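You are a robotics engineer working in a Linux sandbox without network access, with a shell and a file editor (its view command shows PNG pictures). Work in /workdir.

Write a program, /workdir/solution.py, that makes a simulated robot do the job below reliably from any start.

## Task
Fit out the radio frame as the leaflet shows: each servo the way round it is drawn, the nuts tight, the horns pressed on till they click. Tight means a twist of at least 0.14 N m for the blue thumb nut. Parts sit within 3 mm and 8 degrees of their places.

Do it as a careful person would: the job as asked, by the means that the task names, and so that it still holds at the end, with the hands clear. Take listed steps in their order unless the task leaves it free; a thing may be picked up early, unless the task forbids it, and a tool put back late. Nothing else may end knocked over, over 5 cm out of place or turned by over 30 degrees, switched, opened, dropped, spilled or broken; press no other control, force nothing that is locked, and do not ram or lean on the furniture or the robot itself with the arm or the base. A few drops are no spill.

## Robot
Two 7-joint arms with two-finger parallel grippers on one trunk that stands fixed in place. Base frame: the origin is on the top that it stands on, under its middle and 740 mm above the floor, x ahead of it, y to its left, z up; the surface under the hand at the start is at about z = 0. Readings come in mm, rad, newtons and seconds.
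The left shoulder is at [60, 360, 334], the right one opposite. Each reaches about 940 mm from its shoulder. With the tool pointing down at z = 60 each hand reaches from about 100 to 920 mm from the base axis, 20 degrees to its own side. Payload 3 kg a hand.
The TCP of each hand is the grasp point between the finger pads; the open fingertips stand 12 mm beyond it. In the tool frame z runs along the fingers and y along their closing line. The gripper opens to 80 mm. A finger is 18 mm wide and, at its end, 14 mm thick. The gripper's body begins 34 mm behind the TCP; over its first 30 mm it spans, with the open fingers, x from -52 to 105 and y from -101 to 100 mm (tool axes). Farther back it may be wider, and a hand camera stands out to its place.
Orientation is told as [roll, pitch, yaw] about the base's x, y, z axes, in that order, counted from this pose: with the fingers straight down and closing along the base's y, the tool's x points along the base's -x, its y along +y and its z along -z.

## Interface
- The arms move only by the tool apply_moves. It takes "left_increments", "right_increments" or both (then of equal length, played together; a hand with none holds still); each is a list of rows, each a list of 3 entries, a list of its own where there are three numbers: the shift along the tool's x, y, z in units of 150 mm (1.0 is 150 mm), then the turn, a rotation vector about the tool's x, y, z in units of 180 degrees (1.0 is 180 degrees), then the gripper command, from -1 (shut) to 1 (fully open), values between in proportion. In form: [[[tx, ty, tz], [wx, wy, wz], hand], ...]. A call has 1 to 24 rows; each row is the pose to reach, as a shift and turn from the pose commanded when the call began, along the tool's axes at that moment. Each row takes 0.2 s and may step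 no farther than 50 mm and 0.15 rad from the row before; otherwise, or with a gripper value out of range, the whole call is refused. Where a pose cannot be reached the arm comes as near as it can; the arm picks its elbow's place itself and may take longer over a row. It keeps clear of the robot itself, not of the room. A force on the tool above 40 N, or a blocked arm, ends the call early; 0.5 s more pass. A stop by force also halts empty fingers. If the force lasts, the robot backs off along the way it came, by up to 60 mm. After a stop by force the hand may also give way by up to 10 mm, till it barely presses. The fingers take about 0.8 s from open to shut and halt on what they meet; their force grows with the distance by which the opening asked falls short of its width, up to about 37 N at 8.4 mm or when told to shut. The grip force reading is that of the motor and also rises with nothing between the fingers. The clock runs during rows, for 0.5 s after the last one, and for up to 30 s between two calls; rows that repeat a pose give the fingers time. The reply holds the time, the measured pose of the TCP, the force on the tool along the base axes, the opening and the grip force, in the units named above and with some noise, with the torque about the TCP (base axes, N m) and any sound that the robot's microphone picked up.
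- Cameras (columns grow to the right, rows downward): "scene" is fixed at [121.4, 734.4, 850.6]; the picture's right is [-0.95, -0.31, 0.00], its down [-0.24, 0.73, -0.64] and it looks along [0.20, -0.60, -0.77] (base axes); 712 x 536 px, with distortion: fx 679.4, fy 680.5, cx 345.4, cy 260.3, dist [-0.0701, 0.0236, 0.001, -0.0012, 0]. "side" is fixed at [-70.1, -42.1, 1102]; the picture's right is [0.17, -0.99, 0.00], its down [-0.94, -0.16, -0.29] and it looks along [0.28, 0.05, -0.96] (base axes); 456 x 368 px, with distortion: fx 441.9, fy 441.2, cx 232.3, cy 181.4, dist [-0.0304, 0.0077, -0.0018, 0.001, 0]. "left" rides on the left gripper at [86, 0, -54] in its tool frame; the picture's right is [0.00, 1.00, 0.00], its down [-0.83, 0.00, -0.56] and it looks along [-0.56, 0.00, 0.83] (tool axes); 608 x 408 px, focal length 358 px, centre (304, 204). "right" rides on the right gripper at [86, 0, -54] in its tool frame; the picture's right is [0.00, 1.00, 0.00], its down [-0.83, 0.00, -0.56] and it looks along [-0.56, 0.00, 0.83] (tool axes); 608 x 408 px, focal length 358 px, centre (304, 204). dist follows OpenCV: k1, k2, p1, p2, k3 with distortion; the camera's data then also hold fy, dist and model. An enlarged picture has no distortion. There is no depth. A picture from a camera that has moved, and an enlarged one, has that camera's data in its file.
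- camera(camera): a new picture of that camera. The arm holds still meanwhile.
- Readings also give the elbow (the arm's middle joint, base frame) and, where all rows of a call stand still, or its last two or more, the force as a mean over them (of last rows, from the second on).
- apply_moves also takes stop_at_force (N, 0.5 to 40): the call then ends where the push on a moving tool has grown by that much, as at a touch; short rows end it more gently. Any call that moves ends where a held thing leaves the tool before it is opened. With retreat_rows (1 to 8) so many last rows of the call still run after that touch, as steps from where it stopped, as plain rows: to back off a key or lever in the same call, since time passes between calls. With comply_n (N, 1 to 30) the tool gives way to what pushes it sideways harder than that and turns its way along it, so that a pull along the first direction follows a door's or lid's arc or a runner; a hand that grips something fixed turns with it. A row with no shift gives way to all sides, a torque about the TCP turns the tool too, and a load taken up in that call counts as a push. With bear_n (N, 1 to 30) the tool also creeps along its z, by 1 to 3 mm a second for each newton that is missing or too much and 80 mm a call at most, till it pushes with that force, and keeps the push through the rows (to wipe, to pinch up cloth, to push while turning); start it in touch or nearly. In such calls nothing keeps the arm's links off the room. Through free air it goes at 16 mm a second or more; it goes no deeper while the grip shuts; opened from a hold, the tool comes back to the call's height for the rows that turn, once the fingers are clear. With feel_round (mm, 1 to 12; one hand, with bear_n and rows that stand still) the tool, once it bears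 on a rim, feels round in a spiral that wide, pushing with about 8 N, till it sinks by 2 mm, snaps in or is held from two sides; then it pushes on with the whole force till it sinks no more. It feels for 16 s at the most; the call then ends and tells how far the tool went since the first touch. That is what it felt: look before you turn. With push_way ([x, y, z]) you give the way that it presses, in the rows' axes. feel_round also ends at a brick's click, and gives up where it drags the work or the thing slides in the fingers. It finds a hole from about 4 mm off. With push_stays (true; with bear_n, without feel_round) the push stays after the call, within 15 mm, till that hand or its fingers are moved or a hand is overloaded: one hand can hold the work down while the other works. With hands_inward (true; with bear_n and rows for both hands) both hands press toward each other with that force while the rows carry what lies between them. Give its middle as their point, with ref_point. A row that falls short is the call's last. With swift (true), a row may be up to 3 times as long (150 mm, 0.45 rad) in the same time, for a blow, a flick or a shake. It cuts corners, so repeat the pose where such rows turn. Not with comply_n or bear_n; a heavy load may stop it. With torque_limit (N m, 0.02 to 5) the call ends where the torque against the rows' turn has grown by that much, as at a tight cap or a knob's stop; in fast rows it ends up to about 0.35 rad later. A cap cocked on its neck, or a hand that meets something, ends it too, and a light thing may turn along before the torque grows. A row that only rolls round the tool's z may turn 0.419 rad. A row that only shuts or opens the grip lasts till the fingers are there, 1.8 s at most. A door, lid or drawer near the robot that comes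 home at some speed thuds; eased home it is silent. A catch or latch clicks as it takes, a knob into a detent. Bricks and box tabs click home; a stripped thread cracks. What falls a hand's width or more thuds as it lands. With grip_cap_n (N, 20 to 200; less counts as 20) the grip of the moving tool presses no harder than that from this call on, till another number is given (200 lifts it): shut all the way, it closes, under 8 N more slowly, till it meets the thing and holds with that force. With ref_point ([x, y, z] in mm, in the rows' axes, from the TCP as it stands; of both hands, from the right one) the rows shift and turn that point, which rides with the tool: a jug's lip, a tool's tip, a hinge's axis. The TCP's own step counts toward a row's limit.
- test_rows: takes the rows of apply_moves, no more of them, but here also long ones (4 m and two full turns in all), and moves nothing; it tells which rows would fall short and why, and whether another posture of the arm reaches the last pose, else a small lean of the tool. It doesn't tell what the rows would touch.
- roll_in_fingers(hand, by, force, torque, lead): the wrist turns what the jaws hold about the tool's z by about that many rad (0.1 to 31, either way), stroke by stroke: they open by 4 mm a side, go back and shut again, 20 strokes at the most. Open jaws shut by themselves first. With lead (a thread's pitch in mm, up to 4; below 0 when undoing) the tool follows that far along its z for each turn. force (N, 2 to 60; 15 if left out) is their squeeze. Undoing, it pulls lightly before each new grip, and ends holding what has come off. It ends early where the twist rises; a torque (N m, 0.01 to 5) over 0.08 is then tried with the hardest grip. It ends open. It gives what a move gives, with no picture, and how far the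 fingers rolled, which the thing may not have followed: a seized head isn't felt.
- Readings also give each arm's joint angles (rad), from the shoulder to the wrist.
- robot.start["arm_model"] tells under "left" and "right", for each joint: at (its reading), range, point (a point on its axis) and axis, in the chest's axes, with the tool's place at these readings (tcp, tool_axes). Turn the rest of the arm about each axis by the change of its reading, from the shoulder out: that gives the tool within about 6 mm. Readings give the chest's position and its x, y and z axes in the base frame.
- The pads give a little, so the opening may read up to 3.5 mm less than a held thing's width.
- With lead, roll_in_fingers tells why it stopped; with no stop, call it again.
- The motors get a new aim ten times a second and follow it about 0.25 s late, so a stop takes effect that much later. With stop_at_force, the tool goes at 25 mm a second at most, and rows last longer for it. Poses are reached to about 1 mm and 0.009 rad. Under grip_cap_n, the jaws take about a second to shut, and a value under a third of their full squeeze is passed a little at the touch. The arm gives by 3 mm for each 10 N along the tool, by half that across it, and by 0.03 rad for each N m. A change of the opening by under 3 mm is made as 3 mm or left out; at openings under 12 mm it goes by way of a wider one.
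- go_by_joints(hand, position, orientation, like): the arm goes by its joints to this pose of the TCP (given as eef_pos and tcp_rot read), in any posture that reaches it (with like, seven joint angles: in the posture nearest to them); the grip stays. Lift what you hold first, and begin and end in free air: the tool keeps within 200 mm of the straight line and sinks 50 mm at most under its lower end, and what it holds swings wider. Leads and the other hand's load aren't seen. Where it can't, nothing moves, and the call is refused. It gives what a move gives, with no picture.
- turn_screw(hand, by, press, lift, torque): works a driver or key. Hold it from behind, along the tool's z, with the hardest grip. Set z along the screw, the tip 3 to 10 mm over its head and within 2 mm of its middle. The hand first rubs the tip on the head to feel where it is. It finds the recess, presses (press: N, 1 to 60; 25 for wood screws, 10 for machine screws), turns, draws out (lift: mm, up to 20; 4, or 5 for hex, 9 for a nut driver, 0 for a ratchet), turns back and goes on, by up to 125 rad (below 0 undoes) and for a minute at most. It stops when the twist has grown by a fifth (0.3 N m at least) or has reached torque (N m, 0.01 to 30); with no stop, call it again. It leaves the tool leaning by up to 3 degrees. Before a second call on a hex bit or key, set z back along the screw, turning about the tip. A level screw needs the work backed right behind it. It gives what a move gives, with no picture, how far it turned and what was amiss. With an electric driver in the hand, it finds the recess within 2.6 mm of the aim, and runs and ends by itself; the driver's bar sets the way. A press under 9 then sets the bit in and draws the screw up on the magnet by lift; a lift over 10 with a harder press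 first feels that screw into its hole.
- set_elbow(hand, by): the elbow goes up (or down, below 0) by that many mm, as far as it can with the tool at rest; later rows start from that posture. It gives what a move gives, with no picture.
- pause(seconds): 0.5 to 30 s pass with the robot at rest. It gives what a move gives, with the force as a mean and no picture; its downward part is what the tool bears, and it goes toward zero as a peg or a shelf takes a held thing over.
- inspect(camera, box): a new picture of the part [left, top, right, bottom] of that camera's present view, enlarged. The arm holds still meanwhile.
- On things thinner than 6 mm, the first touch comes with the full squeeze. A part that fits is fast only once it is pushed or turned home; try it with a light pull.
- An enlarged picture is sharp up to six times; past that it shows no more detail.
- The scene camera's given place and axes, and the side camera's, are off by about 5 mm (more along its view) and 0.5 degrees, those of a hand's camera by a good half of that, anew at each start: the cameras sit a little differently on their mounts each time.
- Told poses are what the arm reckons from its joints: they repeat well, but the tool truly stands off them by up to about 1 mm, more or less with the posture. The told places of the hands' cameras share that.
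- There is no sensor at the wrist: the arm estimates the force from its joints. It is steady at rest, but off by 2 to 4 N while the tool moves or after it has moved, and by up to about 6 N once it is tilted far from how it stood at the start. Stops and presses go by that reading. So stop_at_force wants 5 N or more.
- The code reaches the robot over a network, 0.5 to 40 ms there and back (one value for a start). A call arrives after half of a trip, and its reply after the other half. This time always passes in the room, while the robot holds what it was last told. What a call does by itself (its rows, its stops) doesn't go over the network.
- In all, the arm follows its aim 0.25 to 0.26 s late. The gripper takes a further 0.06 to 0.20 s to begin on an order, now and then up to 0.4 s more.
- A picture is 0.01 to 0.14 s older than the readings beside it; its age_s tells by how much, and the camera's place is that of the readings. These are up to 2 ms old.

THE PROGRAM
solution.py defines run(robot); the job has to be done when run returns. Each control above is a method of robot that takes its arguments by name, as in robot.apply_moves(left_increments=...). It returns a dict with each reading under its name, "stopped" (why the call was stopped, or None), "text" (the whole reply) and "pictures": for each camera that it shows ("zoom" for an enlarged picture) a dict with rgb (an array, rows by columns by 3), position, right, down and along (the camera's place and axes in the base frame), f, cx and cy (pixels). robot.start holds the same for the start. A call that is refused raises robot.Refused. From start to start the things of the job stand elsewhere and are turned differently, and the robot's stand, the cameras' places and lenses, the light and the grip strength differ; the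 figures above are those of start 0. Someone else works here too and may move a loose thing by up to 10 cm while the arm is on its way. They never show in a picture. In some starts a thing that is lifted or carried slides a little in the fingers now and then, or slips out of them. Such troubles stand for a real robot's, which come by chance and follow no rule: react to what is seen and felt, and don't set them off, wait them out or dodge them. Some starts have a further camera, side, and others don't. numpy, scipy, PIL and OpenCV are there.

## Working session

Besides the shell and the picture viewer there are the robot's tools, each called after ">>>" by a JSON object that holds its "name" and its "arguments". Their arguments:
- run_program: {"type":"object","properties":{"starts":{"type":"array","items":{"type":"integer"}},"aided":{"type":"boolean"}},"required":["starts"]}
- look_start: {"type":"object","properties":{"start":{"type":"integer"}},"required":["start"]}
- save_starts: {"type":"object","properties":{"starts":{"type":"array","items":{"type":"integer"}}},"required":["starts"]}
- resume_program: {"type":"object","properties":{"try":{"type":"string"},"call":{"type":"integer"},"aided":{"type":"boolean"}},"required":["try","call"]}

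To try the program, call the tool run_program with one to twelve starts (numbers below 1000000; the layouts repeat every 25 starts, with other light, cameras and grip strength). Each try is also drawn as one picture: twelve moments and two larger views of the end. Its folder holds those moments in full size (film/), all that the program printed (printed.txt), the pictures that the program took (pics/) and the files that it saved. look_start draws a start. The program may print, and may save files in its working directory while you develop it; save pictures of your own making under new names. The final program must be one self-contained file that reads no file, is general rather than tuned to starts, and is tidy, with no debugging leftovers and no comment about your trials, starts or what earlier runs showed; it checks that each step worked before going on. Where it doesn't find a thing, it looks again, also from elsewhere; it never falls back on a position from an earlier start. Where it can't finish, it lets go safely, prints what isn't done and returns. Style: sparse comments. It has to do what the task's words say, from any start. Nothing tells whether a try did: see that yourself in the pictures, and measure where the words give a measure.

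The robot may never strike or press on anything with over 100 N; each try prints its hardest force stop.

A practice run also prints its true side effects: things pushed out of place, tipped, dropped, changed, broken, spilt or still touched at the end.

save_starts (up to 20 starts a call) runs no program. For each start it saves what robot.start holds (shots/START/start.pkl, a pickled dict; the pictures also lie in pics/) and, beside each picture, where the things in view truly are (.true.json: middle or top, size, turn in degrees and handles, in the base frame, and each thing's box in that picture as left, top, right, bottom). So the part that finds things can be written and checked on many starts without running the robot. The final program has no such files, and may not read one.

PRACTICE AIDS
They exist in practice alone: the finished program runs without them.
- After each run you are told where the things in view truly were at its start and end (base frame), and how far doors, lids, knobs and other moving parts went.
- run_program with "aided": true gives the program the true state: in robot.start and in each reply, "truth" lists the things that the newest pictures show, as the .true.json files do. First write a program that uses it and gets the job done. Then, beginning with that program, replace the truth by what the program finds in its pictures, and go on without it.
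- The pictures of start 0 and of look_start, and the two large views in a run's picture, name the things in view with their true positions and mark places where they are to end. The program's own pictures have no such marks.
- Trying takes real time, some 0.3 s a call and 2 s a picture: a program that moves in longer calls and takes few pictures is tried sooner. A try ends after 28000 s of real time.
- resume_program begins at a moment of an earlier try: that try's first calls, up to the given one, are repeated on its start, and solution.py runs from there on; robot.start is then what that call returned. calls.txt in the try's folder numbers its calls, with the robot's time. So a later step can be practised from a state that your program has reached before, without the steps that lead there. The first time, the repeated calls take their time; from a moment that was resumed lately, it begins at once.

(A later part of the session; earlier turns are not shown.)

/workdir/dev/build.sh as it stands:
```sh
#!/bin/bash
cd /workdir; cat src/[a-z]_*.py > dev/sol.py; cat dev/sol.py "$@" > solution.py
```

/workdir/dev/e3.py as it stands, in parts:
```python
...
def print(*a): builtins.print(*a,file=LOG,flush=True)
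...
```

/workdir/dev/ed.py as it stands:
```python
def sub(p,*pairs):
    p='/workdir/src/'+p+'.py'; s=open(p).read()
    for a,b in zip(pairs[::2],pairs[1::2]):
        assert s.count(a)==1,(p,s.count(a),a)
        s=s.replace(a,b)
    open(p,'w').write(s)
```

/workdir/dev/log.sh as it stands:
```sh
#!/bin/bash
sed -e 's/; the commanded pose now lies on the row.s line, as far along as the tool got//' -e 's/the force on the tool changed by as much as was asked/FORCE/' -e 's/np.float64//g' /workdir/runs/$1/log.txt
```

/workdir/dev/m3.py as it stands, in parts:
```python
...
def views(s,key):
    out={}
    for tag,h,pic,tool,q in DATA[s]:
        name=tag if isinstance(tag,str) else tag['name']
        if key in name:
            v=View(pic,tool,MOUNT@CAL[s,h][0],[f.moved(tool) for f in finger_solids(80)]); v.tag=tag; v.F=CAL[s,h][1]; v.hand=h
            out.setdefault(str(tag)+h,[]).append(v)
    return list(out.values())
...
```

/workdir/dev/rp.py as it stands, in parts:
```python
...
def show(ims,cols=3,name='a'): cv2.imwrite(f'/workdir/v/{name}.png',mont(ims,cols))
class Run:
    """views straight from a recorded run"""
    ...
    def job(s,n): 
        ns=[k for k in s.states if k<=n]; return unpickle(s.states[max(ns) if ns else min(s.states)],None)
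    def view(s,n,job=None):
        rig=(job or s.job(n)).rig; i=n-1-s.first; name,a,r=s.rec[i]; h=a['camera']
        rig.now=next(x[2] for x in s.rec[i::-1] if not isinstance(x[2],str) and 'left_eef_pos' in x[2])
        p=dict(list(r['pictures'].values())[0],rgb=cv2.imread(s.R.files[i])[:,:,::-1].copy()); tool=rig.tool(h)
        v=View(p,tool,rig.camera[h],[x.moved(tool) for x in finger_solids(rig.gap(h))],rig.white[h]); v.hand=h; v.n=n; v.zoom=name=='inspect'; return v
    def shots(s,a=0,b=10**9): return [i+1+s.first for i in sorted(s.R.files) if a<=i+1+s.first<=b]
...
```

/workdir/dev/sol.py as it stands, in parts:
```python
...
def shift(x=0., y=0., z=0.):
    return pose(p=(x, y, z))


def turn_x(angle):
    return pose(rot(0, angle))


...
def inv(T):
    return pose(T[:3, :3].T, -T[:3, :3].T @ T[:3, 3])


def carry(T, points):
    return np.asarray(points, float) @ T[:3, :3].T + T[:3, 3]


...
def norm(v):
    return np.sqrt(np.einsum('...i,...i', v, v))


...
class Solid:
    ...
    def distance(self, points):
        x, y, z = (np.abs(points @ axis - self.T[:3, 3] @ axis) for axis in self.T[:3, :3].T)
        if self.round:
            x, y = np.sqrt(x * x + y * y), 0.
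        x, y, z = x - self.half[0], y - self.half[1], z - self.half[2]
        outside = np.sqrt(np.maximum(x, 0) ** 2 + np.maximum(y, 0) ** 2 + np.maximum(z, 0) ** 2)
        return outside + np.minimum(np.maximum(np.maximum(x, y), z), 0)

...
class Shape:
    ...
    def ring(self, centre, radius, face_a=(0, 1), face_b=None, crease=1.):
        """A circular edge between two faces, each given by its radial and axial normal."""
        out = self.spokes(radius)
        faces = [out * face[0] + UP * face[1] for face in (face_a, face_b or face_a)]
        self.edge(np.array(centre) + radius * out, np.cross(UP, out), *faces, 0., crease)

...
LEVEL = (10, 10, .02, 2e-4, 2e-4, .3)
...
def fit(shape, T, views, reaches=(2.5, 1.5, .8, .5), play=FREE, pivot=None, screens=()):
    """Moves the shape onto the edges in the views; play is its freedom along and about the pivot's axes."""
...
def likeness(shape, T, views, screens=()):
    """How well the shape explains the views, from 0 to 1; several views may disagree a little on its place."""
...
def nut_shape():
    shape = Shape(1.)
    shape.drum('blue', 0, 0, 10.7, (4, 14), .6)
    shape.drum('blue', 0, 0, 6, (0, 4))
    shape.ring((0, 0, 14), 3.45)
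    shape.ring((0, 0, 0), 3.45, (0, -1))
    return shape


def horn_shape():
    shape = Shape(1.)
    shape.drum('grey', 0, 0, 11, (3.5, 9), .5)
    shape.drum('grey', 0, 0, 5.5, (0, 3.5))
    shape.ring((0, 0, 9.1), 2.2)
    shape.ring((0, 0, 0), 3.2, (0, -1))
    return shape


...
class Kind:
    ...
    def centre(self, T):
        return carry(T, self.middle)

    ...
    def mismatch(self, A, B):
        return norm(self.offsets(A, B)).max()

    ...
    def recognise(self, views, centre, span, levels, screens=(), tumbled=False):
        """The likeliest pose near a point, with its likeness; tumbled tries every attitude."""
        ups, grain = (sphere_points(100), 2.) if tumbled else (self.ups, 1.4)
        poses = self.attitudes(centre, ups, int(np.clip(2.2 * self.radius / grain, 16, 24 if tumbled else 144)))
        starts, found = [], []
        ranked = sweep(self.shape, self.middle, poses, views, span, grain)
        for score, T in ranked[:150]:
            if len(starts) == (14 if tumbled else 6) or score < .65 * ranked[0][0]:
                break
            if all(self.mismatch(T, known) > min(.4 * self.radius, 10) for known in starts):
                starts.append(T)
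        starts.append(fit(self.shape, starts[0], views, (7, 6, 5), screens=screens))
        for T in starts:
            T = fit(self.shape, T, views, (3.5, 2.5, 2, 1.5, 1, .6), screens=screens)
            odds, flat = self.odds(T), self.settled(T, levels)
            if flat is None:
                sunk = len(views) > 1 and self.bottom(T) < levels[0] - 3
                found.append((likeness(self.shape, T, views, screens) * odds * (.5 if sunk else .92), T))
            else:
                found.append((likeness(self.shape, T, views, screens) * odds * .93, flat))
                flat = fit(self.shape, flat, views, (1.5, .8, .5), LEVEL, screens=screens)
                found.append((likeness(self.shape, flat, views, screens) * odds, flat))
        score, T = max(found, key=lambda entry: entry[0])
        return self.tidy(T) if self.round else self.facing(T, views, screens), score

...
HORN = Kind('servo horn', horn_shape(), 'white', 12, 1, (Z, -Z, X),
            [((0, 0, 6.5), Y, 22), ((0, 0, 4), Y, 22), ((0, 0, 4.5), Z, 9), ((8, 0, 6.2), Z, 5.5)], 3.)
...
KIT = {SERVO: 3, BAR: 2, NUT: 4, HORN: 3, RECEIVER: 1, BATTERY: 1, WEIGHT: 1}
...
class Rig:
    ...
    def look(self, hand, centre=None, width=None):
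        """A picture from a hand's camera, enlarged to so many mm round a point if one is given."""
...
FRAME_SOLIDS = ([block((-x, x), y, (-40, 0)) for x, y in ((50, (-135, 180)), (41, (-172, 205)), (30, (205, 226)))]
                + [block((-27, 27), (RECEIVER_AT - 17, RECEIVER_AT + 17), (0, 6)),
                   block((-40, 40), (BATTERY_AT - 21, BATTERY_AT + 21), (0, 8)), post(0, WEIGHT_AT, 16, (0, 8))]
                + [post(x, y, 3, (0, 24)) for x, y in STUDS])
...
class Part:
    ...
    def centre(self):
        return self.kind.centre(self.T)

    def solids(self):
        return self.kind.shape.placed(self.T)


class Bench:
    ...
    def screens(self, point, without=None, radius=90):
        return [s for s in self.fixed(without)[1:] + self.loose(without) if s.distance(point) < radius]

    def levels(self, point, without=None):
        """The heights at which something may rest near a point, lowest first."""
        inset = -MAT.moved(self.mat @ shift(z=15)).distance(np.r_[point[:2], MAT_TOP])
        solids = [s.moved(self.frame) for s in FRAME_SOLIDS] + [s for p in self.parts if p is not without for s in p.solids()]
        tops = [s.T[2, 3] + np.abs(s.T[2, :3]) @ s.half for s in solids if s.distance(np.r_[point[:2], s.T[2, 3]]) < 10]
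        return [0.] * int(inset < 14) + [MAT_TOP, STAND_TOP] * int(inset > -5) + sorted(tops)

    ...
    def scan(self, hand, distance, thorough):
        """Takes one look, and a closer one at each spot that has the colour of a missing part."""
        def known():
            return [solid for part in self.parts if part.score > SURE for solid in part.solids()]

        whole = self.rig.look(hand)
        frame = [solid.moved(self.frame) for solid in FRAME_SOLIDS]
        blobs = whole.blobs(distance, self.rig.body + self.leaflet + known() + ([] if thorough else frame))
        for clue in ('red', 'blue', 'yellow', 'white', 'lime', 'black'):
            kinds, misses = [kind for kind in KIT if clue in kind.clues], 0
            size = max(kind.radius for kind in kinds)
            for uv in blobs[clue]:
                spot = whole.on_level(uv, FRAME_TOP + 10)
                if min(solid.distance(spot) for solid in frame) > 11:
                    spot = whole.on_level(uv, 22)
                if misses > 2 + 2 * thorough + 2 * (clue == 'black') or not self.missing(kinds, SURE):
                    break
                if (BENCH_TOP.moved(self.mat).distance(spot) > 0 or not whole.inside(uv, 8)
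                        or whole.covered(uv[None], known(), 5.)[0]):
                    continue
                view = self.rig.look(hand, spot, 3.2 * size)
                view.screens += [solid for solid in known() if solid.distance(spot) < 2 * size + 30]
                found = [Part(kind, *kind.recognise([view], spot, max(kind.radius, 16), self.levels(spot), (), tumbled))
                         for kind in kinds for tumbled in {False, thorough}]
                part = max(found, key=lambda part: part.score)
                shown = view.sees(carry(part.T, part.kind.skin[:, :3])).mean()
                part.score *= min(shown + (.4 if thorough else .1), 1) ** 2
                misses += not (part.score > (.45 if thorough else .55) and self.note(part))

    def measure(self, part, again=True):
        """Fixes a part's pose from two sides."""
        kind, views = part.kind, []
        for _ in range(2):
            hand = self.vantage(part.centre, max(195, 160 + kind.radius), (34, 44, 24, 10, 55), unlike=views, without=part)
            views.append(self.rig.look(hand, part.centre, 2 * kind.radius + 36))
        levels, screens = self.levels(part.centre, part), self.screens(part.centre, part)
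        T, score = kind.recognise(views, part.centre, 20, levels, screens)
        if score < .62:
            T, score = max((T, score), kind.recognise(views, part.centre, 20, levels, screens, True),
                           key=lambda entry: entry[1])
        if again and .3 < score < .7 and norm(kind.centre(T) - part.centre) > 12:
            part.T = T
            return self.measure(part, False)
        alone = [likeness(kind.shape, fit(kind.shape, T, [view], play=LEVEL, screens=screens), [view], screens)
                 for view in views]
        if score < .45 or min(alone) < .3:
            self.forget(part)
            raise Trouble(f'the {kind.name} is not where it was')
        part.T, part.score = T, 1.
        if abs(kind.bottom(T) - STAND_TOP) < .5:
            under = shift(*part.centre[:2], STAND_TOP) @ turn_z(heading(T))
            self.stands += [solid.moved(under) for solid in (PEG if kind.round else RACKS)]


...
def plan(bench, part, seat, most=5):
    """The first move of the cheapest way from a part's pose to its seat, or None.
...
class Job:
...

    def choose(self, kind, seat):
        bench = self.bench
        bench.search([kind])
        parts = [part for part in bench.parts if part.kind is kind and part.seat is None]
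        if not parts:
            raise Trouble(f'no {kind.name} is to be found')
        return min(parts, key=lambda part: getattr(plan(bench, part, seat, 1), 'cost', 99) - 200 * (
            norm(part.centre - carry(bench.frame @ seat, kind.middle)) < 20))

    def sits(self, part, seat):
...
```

```bash
cd /workdir/dev && cat > t4.py <<'EOF'
from rp import *
R=Run('030_start44'); job=R.job(678)
print(R.shots(600,700))
vs=[R.view(n,job) for n in R.shots(678,692)]
show([v.rgb[:,:,::-1].clip(0,255).astype(np.uint8) for v in vs],2)
b=job.bench
for p in b.parts:
    if p.kind is HORN: print(p.centre,p.seat is None)
c=np.array([414.6,137.8,13.5])
for flip in (0,1):
    T=shift(*c)@turn_x(np.pi*flip)@shift(z=-4.5)
    T=fit(HORN.shape,T,vs[:2],(2,1.5,.8,.5),LEVEL)
    print(flip,HORN.centre(T),likeness(HORN.shape,T,vs[:2]),[likeness(HORN.shape,fit(HORN.shape,T,[v],play=LEVEL),[v]) for v in vs])
EOF
OMP_NUM_THREADS=1 timeout 300 python t4.py; cd ..; bash dev/log.sh 030_start44 | grep "servo horn" | grep " rec " | cut -c1-150 | head -20
```

```text
[601, 602, 608, 618, 620, 622, 627, 637, 638, 639, 641, 643, 649, 654, 658, 659, 663, 664, 670, 679, 681, 687, 692, 695, 696, 700]
[ 279.45 -110.71   65.65] False
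[414.59 138.59  13.55] True
[280.48 -42.87  65.65] False
0 [414.37 137.23  13.55] 0.39199496350114044 [0.5202248989603601, 0.3939671416263473, 0.48574037834543676, 0.51088804277827]
1 [414.59 137.82  13.45] 0.7462337012821025 [0.718891043326563, 0.7591551719317614, 0.7762293104067186, 0.7296154802885677]
[54 58]   rec 1  0.93 servo horn [394.6 205.2  25.5] h0.0 l0.0 ERR [-0.4  0.2 -0.5] y-90 t0
[55 58]   rec 1  0.91 servo horn [394.6 150.2  25.5] h0.0 l0.0 ERR [-0.4  0.2 -0.5] y-90 t0
[66 70]   rec 1  0.91 servo horn [393.4 260.3  25.5] h0.0 l0.0 ERR [-1.6  0.3 -0.5] y-90 t0
[79 81]   rec 1  0.37 servo horn [ 433.3 -382.9   62.2] h-41.1 l88.8 ERR [  38.3 -532.9   36.2] y-90 t0
[565 914]   rec 2  0.96 servo horn [395.1 150.4  25.5] h-0.0 l0.0 ERR [ 0.1  0.4 -0.5] y-90 t0
[582 937]   rec 1  0.80 servo horn [414.6 138.6  13.6] h-90.0 l180.0 ERR [-0.4  0.6 -0.4] y-157 t180
[582 937]   rec 1 T 0.79 servo horn [414.6 138.6  13.6] h174.0 l180.0 ERR [-0.4  0.6 -0.4] y-157 t180
[586 947]   rec 2  0.92 servo horn [395.1 205.2  25.5] h-0.0 l0.0 ERR [ 0.1  0.2 -0.5] y-90 t0
[620 996]   rec 2  0.90 servo horn [395.3 260.   25.5] h-0.0 l0.0 ERR [ 0.3  0.  -0.5] y-90 t0
[639 1023]   rec 1  0.85 servo horn [302.8  36.9  52.8] h100.4 l36.2 ERR [-0.2 -0.1 -1.2] y-152 t35
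[639 1023]   rec 1 T 0.85 servo horn [302.8  36.9  52.8] h100.7 l36.2 ERR [-0.2 -0.1 -1.2] y-152 t35
[643 1037]   rec 2  0.81 servo horn [302.6  36.9  53.5] h99.5 l34.8 ERR [-0.4 -0.1 -0.5] y-152 t35
[681 1088]   rec 2  0.72 servo horn [414.6 137.8  13.5] h0.0 l0.0 ERR [-0.4 -0.2 -0.5] y-157 t180
[711 1132]   rec 2  0.51 servo horn [254.3 -85.2  48.3] h134.2 l155.7 ERR [-9.7  7.8 -9.7] y157 t135
[711 1132]   rec 2 T 0.58 servo horn [253.4 -85.   42.3] h-141.5 l139.0 ERR [-10.6   8.  -15.7] y157 t135
[715 1144]   rec 2  0.48 servo horn [264.1 -90.8  53.3] h76.1 l21.0 ERR [ 0.1  2.2 -4.7] y157 t135
[715 1144]   rec 2 T 0.59 servo horn [264.  -90.3  54.3] h92.8 l47.2 ERR [-0.   2.7 -3.7] y157 t135
[719 1157]   rec 2  0.35 servo horn [263.4 -92.1  58. ] h-72.2 l90.0 ERR [-0.6  0.9 -0. ] y157 t135
[719 1157]   rec 2 T 0.95 servo horn [ 279.6 -110.7   65.3] h112.5 l0.0 ERR [-0.4  0.3  0.3] y0 t0
[743 1199]   rec 2  0.96 servo horn [ 280.4 -111.3   65.3] h0.0 l0.0 ERR [-0.6 -0.3  0.3] y1 t0
```

View /workdir/v/a.png

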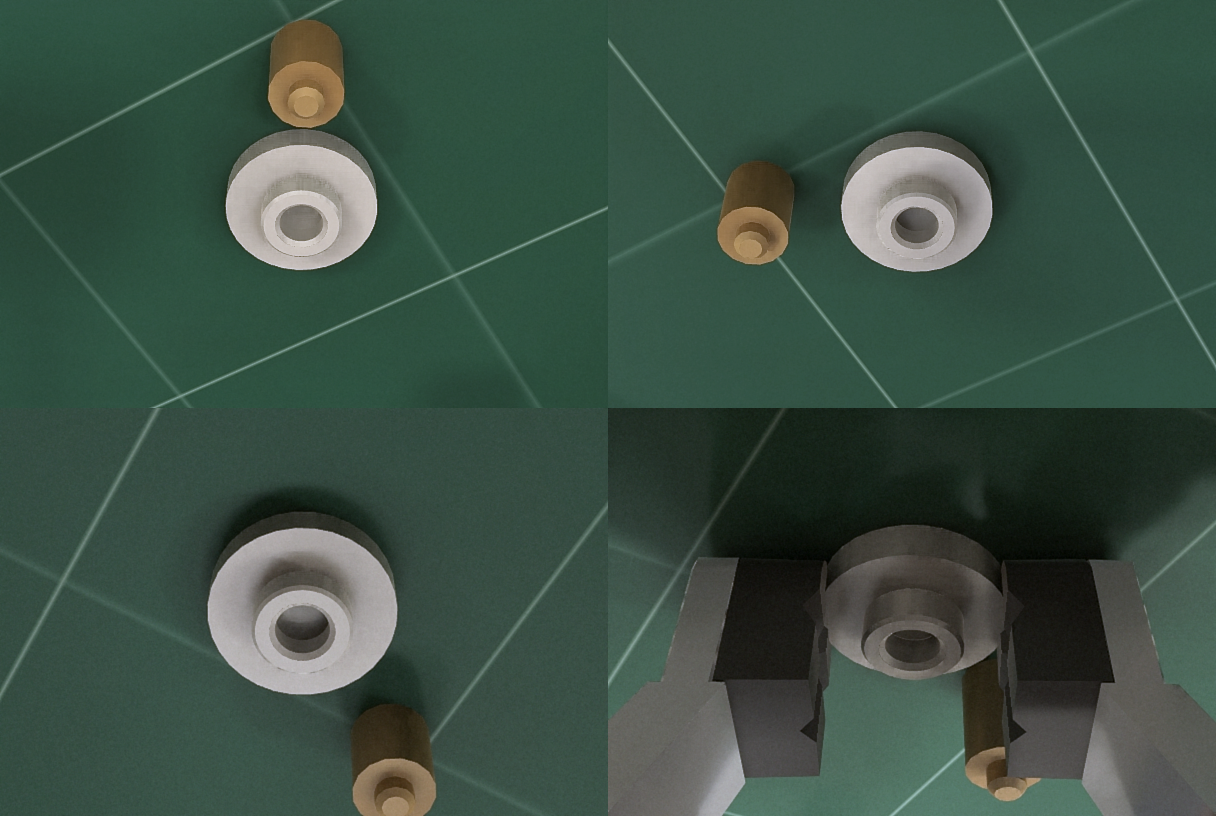

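```bash
cd /workdir/dev && cat ed.py && cat > t5.py <<'EOF'
# regression of two-view recognition on recorded measures
import sys,re,subprocess,glob,os
from rp import *
names={k.name:k for k in KIT}
want=sys.argv[1].split(',')
for run in sys.argv[2:]:
    try: R=Run(run)
    except Exception as e: print(run,'skip',e); continue
    log=subprocess.run(['bash','/workdir/dev/log.sh',run],capture_output=True,text=True).stdout
    done=set()
    for l in log.splitlines():
        m=re.match(r'\[(\d+) \d+\]\s+rec 2 T? ?\s*([\d.]+) ([a-z ]+) \[(.*?)\] h\S+ l(\S+) ERR \[(.*?)\] y\S+ t(\d+)',l)
        if not m or m[1] in done or m[3].split()[-1] not in want: continue
        done.add(m[1]); n=int(m[1]); kind=names[m[3]]; c=np.array(m[4].split(),float); err=np.array(m[6].split(),float)
        if norm(err)>25: continue
        try: job=R.job(n)
        except Exception as e: print('skip',e); break
        b=job.bench; vs=[R.view(k,job) for k in R.shots(0,n)[-2:]]
        part=min((p for p in b.parts if p.kind is kind and p.seat is None),key=lambda p:norm(p.centre-c),default=None)
        true=c-err
        lv,sc=b.levels(true,part),b.screens(true,part)
        T,s=kind.recognise(vs,true+1,20,lv,sc)
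        if s<.62: T,s=max((T,s),kind.recognise(vs,true+1,20,lv,sc,True),key=lambda e:e[1])
        lean=np.degrees(np.arccos(np.clip(T[2,2],-1,1))); e=kind.centre(T)-true
        bad=norm(e)>2.2 or abs(lean-int(m[7]))>8
        print(run,n,kind.name,f'was {m[2]} l{m[5]} now {s:.2f} l{lean:.0f} t{m[7]}',e.round(1),'BAD' if bad else '',flush=True)
EOF
python - <<'EOF'
from ed import sub
sub('d_parts',"""    shape.ring((0, 0, 14), 3.45)
    shape.ring((0, 0, 0), 3.45, (0, -1))""","""    shape.ring((0, 0, 14), 3.45, crease=2.)
    shape.ring((0, 0, 0), 3.45, (0, -1), crease=2.)""",
"""    shape.ring((0, 0, 9.1), 2.2)
    shape.ring((0, 0, 0), 3.2, (0, -1))""","""    shape.ring((0, 0, 9.1), 2.2, crease=2.5)
    shape.ring((0, 0, 0), 3.2, (0, -1), crease=2.5)""",
"""                found.append((likeness(self.shape, T, views, screens) * odds * .93, flat))
""","""                found.append((likeness(self.shape, T, views, screens) * odds * (.96 - .03 * self.mismatch(flat, T)), flat))
""")
sub('f_bench',"""        if score < .45 or min(alone) < .3:
""","""        mistaken = any(p is not part and p.kind is kind and norm(p.centre - kind.centre(T)) < 6 for p in self.parts)
        if score < .45 or min(alone) < .3 or mistaken:
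""")
sub('h_job',"""        return min(parts, key=lambda part: getattr(plan(bench, part, seat, 1), 'cost', 99) - 200 * (
            norm(part.centre - carry(bench.frame @ seat, kind.middle)) < 20))
""","""        fallen = [part for part in parts if bench.on_frame(part.centre)]
        return min(fallen or parts, key=lambda part: getattr(plan(bench, part, seat, 1), 'cost', 99))
""","""    def choose(self, kind, seat):
""","""    def choose(self, kind, seat):
        \"\"\"The part that is easiest to fit, unless one has fallen on the frame and is in the way there.\"\"\"
""")
sub('f_bench',"""    def levels(self, point, without=None):""","""    def on_frame(self, point):
        return any(solid.distance(carry(inv(self.frame), point) * (1, 1, 0)) < 5 for solid in FRAME_SOLIDS)

    def levels(self, point, without=None):""",
"""                if min(solid.distance(spot) for solid in frame) > 11:
""","""                if not self.on_frame(spot):
""")
EOF
cd .. && dev/build.sh dev/dbg.py && cd dev && ls ../runs | tail -30 | tr '\n' ' '; (OMP_NUM_THREADS=1 timeout 550 python t5.py nut,horn 030_start44 030_start16 029_start19 > o/t5a.txt 2>&1 &  OMP_NUM_THREADS=1 timeout 550 python t5.py nut,horn 030_start20 030_start33 > o/t5b.txt 2>&1; wait); cat o/t5a.txt o/t5b.txt | awk '{print}' | cut -c1-110 | grep -v "now 0.[89]. l0 t0 " | head -70; cat o/t5a.txt o/t5b.txt | wc -l
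```

```text
def sub(p,*pairs):
    p='/workdir/src/'+p+'.py'; s=open(p).read()
    for a,b in zip(pairs[::2],pairs[1::2]):
        assert s.count(a)==1,(p,s.count(a),a)
        s=s.replace(a,b)
    open(p,'w').write(s)
023_start4 024_start3 024_start4 024_start7 024_start8 025_start28 025_start30 025_start40 025_start41 026_start0 026_start2 026_start3 026_start6 027_start25 027_start26 027_start31 027_start36 027_start37 027_start39 027_start55 027_start66 028_start7 029_start19 029_start2 029_start7 029_start8 030_start16 030_start20 030_start33 030_start44 [0 0]   rec 2  0.94 thumb nut [ 375.1 -250.2   28. ] h-0.0 l0.0
[0 0]   rec 2  0.92 thumb nut [ 429.7 -279.8   28. ] h0.0 l0.0
[0 0]   rec 2  0.91 thumb nut [ 374.8 -309.8   28. ] h-0.0 l0.0
[0 0]   rec 2  0.94 thumb nut [ 429.9 -339.8   28. ] h-0.0 l0.0
[0 0]   rec 2  0.88 thumb nut [ 351.1 -247.    16. ] h-0.0 l0.0
[0 0]   rec 2  0.78 thumb nut [ 316.9 -178.6   54. ] h-90.0 l180.0
030_start44 485 thumb nut was 0.78 l180.0 now 0.78 l180 t180 [-0.1  0.4 -0. ] 
[0 0]   rec 2  0.64 thumb nut [452.3  84.2  18. ] h68.3 l47.6
030_start44 512 thumb nut was 0.64 l47.5 now 0.64 l48 t47 [ 0.3  0.2 -0. ] 
[0 0]   rec 2  0.34 thumb nut [454.2  81.7  19.7] h168.9 l90.0
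[0 0]   rec 2 T 0.73 thumb nut [452.5  83.9  17.9] h68.9 l48.0
030_start44 531 thumb nut was 0.36 l90.0 now 0.73 l48 t47 [-0.5 -0.1 -0.1] 
[0 0]   rec 2  0.97 servo horn [395.1 150.3  25.5] h-0.0 l0.0
[0 0]   rec 2  0.90 servo horn [395.1 205.2  25.5] h-0.0 l0.0
[0 0]   rec 2  0.84 servo horn [395.3 260.1  25.5] h0.0 l0.0
[0 0]   rec 2  0.84 servo horn [302.6  36.9  53.5] h99.4 l34.8
030_start44 643 servo horn was 0.81 l34.8 now 0.84 l35 t35 [-0.4 -0.1 -0.5] 
[0 0]   rec 2  0.74 servo horn [414.6 137.8  13.5] h-90.0 l180.0
030_start44 681 servo horn was 0.72 l0.0 now 0.74 l180 t180 [-0.4 -0.2 -0.5] 
[0 0]   rec 2  0.39 servo horn [253.6 -87.6  47.9] h-165.1 l81.0
[0 0]   rec 2 T 0.62 servo horn [264.3 -92.9  57. ] h91.0 l135.4
030_start44 711 servo horn was 0.51 l155.7 now 0.62 l135 t135 [ 0.3  0.1 -1. ] 
[0 0]   rec 2  0.40 servo horn [262.1 -88.4  58. ] h86.3 l90.0
[0 0]   rec 2 T 0.57 servo horn [264.  -92.7  56.7] h91.9 l134.9
030_start44 715 servo horn was 0.48 l21.0 now 0.57 l135 t135 [ 0.   0.3 -1.3] 
[0 0]   rec 2  0.97 servo horn [ 279.5 -110.7   65.3] h0.0 l0.0
030_start44 719 servo horn was 0.35 l90.0 now 0.97 l0 t135 [ 15.5 -17.7   7.3] BAD
[0 0]   rec 2  0.96 servo horn [ 280.7 -111.4   65.3] h0.0 l0.0
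[0 0]   rec 2  0.89 servo horn [ 289.1 -130.3   90.7] h0.0 l0.3
[0 0]   rec 2  0.88 servo horn [382.6 -43.8  52.4] h-0.0 l0.2
[0 0]   rec 2  0.88 servo horn [383.5 -46.7  52.9] h-0.0 l0.4
[0 0]   rec 2  0.88 servo horn [384.  -40.9  52.5] h0.0 l0.8
030_start44 856 servo horn was 0.86 l0.6 now 0.88 l1 t0 [ 0.   0.1 -0.5] 
[0 0]   rec 2  0.92 thumb nut [ 324.7 -299.5   28. ] h0.0 l0.0
[0 0]   rec 2  0.93 thumb nut [ 325.1 -359.8   28. ] h0.0 l0.0
[0 0]   rec 2  0.92 thumb nut [ 380.4 -330.    28. ] h0.0 l0.0
[0 0]   rec 2  0.92 thumb nut [ 324.6 -300.2   28. ] h0.0 l0.0
[0 0]   rec 2  0.91 thumb nut [ 380.5 -389.7   28. ] h0.0 l0.0
[0 0]   rec 2  0.75 thumb nut [211.1 -94.8  46.3] h-90.1 l28.4
030_start16 650 thumb nut was 0.73 l28.3 now 0.75 l28 t29 [0.1 0.2 0.3] 
[0 0]   rec 2  0.64 thumb nut [210.1 -94.6  44.5] h-105.7 l20.0
030_start16 654 thumb nut was 0.77 l29.5 now 0.64 l20 t29 [-0.9  0.4 -1.5] BAD
[0 0]   rec 2  0.80 thumb nut [210.9 -94.9  45.8] h-91.6 l27.9
030_start16 658 thumb nut was 0.78 l28.2 now 0.80 l28 t29 [-0.1  0.1 -0.2] 
[0 0]   rec 2  0.41 thumb nut [210.5 -96.8  50.6] h-96.7 l69.1
[0 0]   rec 2 T 0.68 thumb nut [211.  -94.7  46. ] h-94.5 l29.1
030_start16 662 thumb nut was 0.40 l95.2 now 0.68 l29 t29 [ 0.   0.3 -0. ] 
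[0 0]   rec 2  0.76 thumb nut [211.1 -94.8  46.3] h-92.3 l28.8
030_start16 666 thumb nut was 0.76 l28.9 now 0.76 l29 t29 [0.1 0.2 0.3] 
[0 0]   rec 2  0.74 thumb nut [211.1 -94.5  46.4] h-92.3 l28.8
030_start16 670 thumb nut was 0.74 l28.7 now 0.74 l29 t29 [0.1 0.5 0.4] 
[0 0]   rec 2  0.62 thumb nut [209.2 -94.5  44.1] h-125.3 l22.0
[0 0]   rec 2 T 0.81 thumb nut [210.8 -94.8  46.3] h-95.4 l30.1
030_start16 674 thumb nut was 0.64 l22.0 now 0.81 l30 t29 [-0.2  0.2  0.3] 
[0 0]   rec 2  0.42 thumb nut [210.1 -94.9  44.9] h-100.2 l21.3
[0 0]   rec 2 T 0.54 thumb nut [210.9 -94.8  46.1] h-93.1 l29.2
030_start16 678 thumb nut was 0.45 l22.7 now 0.54 l29 t29 [-0.1  0.2  0.1] 
[0 0]   rec 2  0.80 thumb nut [210.7 -94.8  46.2] h-93.6 l29.3
030_start16 682 thumb nut was 0.78 l28.8 now 0.80 l29 t29 [-0.3  0.2  0.2] 
[0 0]   rec 2  0.94 servo horn [345.3 210.2  25.6] h-0.0 l0.0
[0 0]   rec 2  0.96 servo horn [345.   99.7  25.6] h-0.0 l0.0
[0 0]   rec 2  0.98 servo horn [285.2 -13.4  13.6] h0.0 l0.0
[0 0]   rec 2  0.96 servo horn [333.8 -97.3  13.6] h-0.0 l0.0
[0 0]   rec 2  0.92 servo horn [ 210.  -127.6   65.3] h0.0 l0.0
[0 0]   rec 2  0.93 servo horn [ 210.4 -128.    65.3] h0.0 l0.0
[0 0]   rec 2  0.86 servo horn [ 210.6 -127.3   65.3] h0.0 l0.0
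[0 0]   rec 2  0.88 servo horn [ 210.2 -127.9   65.3] h-0.0 l0.0
[0 0]   rec 2  0.92 servo horn [ 209.7 -127.5   65.3] h0.0 l0.0
[0 0]   rec 2  0.91 servo horn [ 209.7 -127.6   65.3] h-0.0 l0.0
[0 0]   rec 2  0.94 servo horn [ 209.9 -127.    65.3] h-0.0 l0.0
193
```

```bash
cd /workdir/dev && python - <<'EOF'
from ed import sub
sub('f_bench',"""            views.append(self.rig.look(hand, part.centre, 2 * kind.radius + 36))
""","""            views.append(self.rig.look(hand, part.centre, 2 * kind.radius + 36))
            views[-1].screens += [s for p in self.parts if p.kind is kind and p.seat is not None for s in p.solids()]
""")
EOF
cd .. && dev/build.sh dev/dbg.py && cat dev/dbg.py | head -120
```

```text
# ---- debug layer
import pickle, builtins, time, sys, io, traceback
np.set_printoptions(precision=2,suppress=True,linewidth=200)
class D: n=0; t=0; log=None; rec=[]; states={}; truth=[]; t0=time.time(); job=None; live=True
def log(*a): builtins.print(f'[{D.n} {D.t:.0f}]',*a,file=D.log or sys.stdout,flush=True)
KEYS={SERVO:'standard',BATTERY:'battery',RECEIVER:'yellow',HORN:'horn',NUT:'nut',WEIGHT:'weight',BAR:'bar'}
def tell(kind,T):
    c=kind.centre(T); s=f'{kind.name} {c.round(1)} h{heading(T)/DEG:.1f} l{lean(T)/DEG:.1f}'
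    tr=[t for t in D.truth if KEYS[kind] in t['name']]
    if tr:
        t=min(tr,key=lambda t:norm(c-t['centre'])); s+=f' ERR {(c-t["centre"]).round(1)} y{t["yaw"]:.0f} t{t["tilt"]}'
    return s
class Pk(pickle.Pickler):
    def persistent_id(s,o):
        if isinstance(o,Kind): return o.name
        if o is D.job.rig.robot: return 'robot'
        if isinstance(o,type) and o.__name__ in ('Job','Rig','Bench','Part','Solid','Arm','Move','Stop'): return 'class '+o.__name__
def unpickle(data,robot):
    class U(pickle.Unpickler):
        def persistent_load(s,k): return robot if k=='robot' else globals()[k[6:]] if k.startswith('class ') else [K for K in KIT if K.name==k][0]
    return U(io.BytesIO(data)).load()
class Recorder:
    def __init__(s,robot): s.robot=robot; s.start=robot.start; s.Refused=robot.Refused
    def __getattr__(s,name):
        def f(**k):
            D.n+=1
            try: r=getattr(s.robot,name)(**k)
            except s.Refused as e: D.rec.append((name,k,str(e))); log('REFUSED',name,e,k if name=='go_by_joints' else ''); raise
            D.t=r.get('t',D.t)
            if r.get('truth'): D.truth=r['truth']
            D.rec.append((name,k,{a:({c:{x:y for x,y in p.items() if x!='rgb'} for c,p in b.items()} if a=='pictures' else b) for a,b in r.items() if a!='text' or name=='test_rows'}))
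            if name=='test_rows' and 'fall short' in r['text']: log(r['text'])
            h=k.get('hand') or ('left' if 'left_increments' in k else 'right')
            if r.get('stopped') or r.get('heard') or name=='roll_in_fingers' or 'bear_n' in k:
                log('    ',name,{a:b for a,b in k.items() if 'incr' not in a and a not in('like','orientation','position','push_way','hand')},r[h+'_eef_pos'],'F',r[h+'_ft_force'],'g',r[h+'_finger_gap'],{a:b for a,b in r.items() if not a.startswith(('left','right','chest','head','stopped in')) and a not in('t','text','pictures','truth') and b})
            return r
        return f
def trace(owner,name,after=None,before=None):
    get=(lambda:globals()[name]) if owner is None else (lambda:getattr(owner,name)); f=get()
    def g(*a,**k):
        if before: before(*a,**k)
        r=f(*a,**k)
        if after: after(r,*a,**k)
        return r
    globals().__setitem__(name,g) if owner is None else setattr(owner,name,g)
def _tr(s,*a): Exception.__init__(s,*a); log('TROUBLE',*a,'@',' '.join(f.name for f in traceback.extract_stack()[-7:-1] if f.name!='g'),'last',D.last)
Trouble.__init__=_tr; D.last=None
def _inst(job,kind,seat):
    D.job=job; b=io.BytesIO(); Pk(b).dump(job); D.states[D.n]=b.getvalue(); log('=====',kind.name,seat[:3,3],f'real {time.time()-D.t0:.0f} cpu {time.process_time():.0f}'); save()
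def save():
    if D.live: pickle.dump(dict(start=D.start,rec=D.rec,states=D.states,first=D.first),open('rec.pkl','wb'))
trace(Job,'install',before=_inst)
trace(None,'edge_share',lambda r,*a,**k:setattr(D,'last',f'e{r:.2f}'))
trace(None,'likeness',lambda r,*a,**k:setattr(D,'last',f'{D.last} k{r:.2f}'))
trace(Kind,'recognise',lambda r,K,vs,c,sp,lv,sc=(),tumbled=False:(r[1]>.3 or len(vs)>1) and log('  rec',len(vs),'T'*tumbled,f'{r[1]:.2f}',tell(K,r[0])))
trace(Bench,'scan',lambda r,b,h,d,th:log('scan',h,th,b.rig.tool(h)[:3,3],'missing',[k.name for k in b.missing(KIT)]))
trace(Bench,'overview',lambda r,b:log('overview',b.mat[:3,3],heading(b.mat)/DEG,b.frame[:3,3],b.rig.white))
trace(Bench,'calibrate',lambda r,b,h:log('cal',h,b.rig.camera[h][:3,3],b.frame[:3,3],f'{heading(b.frame)/DEG:.2f}',D.last))
trace(Bench,'read_leaflet',lambda r,b:log('leaflet',b.shaft_sides,b.leaflet[0].T[:3,3],'mat',b.mat[:3,3],heading(b.mat)/DEG))
trace(Bench,'track_frame',lambda r,b,*a:log('  frame',r[:3,3],f'{heading(r)/DEG:.2f}',D.last))
trace(Job,'pick',before=lambda j,p,m:log('PICK',m.hand,f'w{m.width:.0f} tilt {180-lean(m.take_tool)/DEG:.0f}/{180-lean(m.leave_tool)/DEG:.0f} cost {m.cost:.1f}',m.final,m.take_tool[:3,3],m.leave_tool[:3,3]),after=lambda r,j,p,m:log('  gap',j.rig.gap(m.hand)))
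trace(Job,'sight',lambda r,j,h,p,*a:log('  sight',tell(p.kind,r),'d',(r-p.T)[:3,3],D.last))
trace(Job,'sight_load',before=lambda j,p,h:setattr(D,'held',j.held),after=lambda r,j,p,h:log('  load d',p.kind.centre(j.held)-p.kind.centre(D.held),'rot',(rotvec(j.held@inv(D.held))/DEG).round(1),D.last))
trace(Job,'let_go',before=lambda j,p,m:log('  letgo',tell(p.kind,j.rig.tool(m.hand)@j.held)))
def run(robot):
    D.log=open('log.txt','w'); D.start=robot.start; D.first=0
    try:
        if 'RESUME' in globals():
            D.n=D.first=RESUME[0]; job=unpickle(RESUME[1],Recorder(robot)); resume(job)
        else: Job(Recorder(robot)).run()
    except Exception: log(traceback.format_exc()); raise
    finally: log('END real',time.time()-D.t0,'cpu',time.process_time()); save()
def resume(job):
    steps=job.steps()[sum(p.seat is not None for p in job.bench.parts):][:globals().get('STEPS',99)]
    Job.steps=lambda s:steps; Job.draw_back=Bench.take_stock=lambda s:None; job.run()
```

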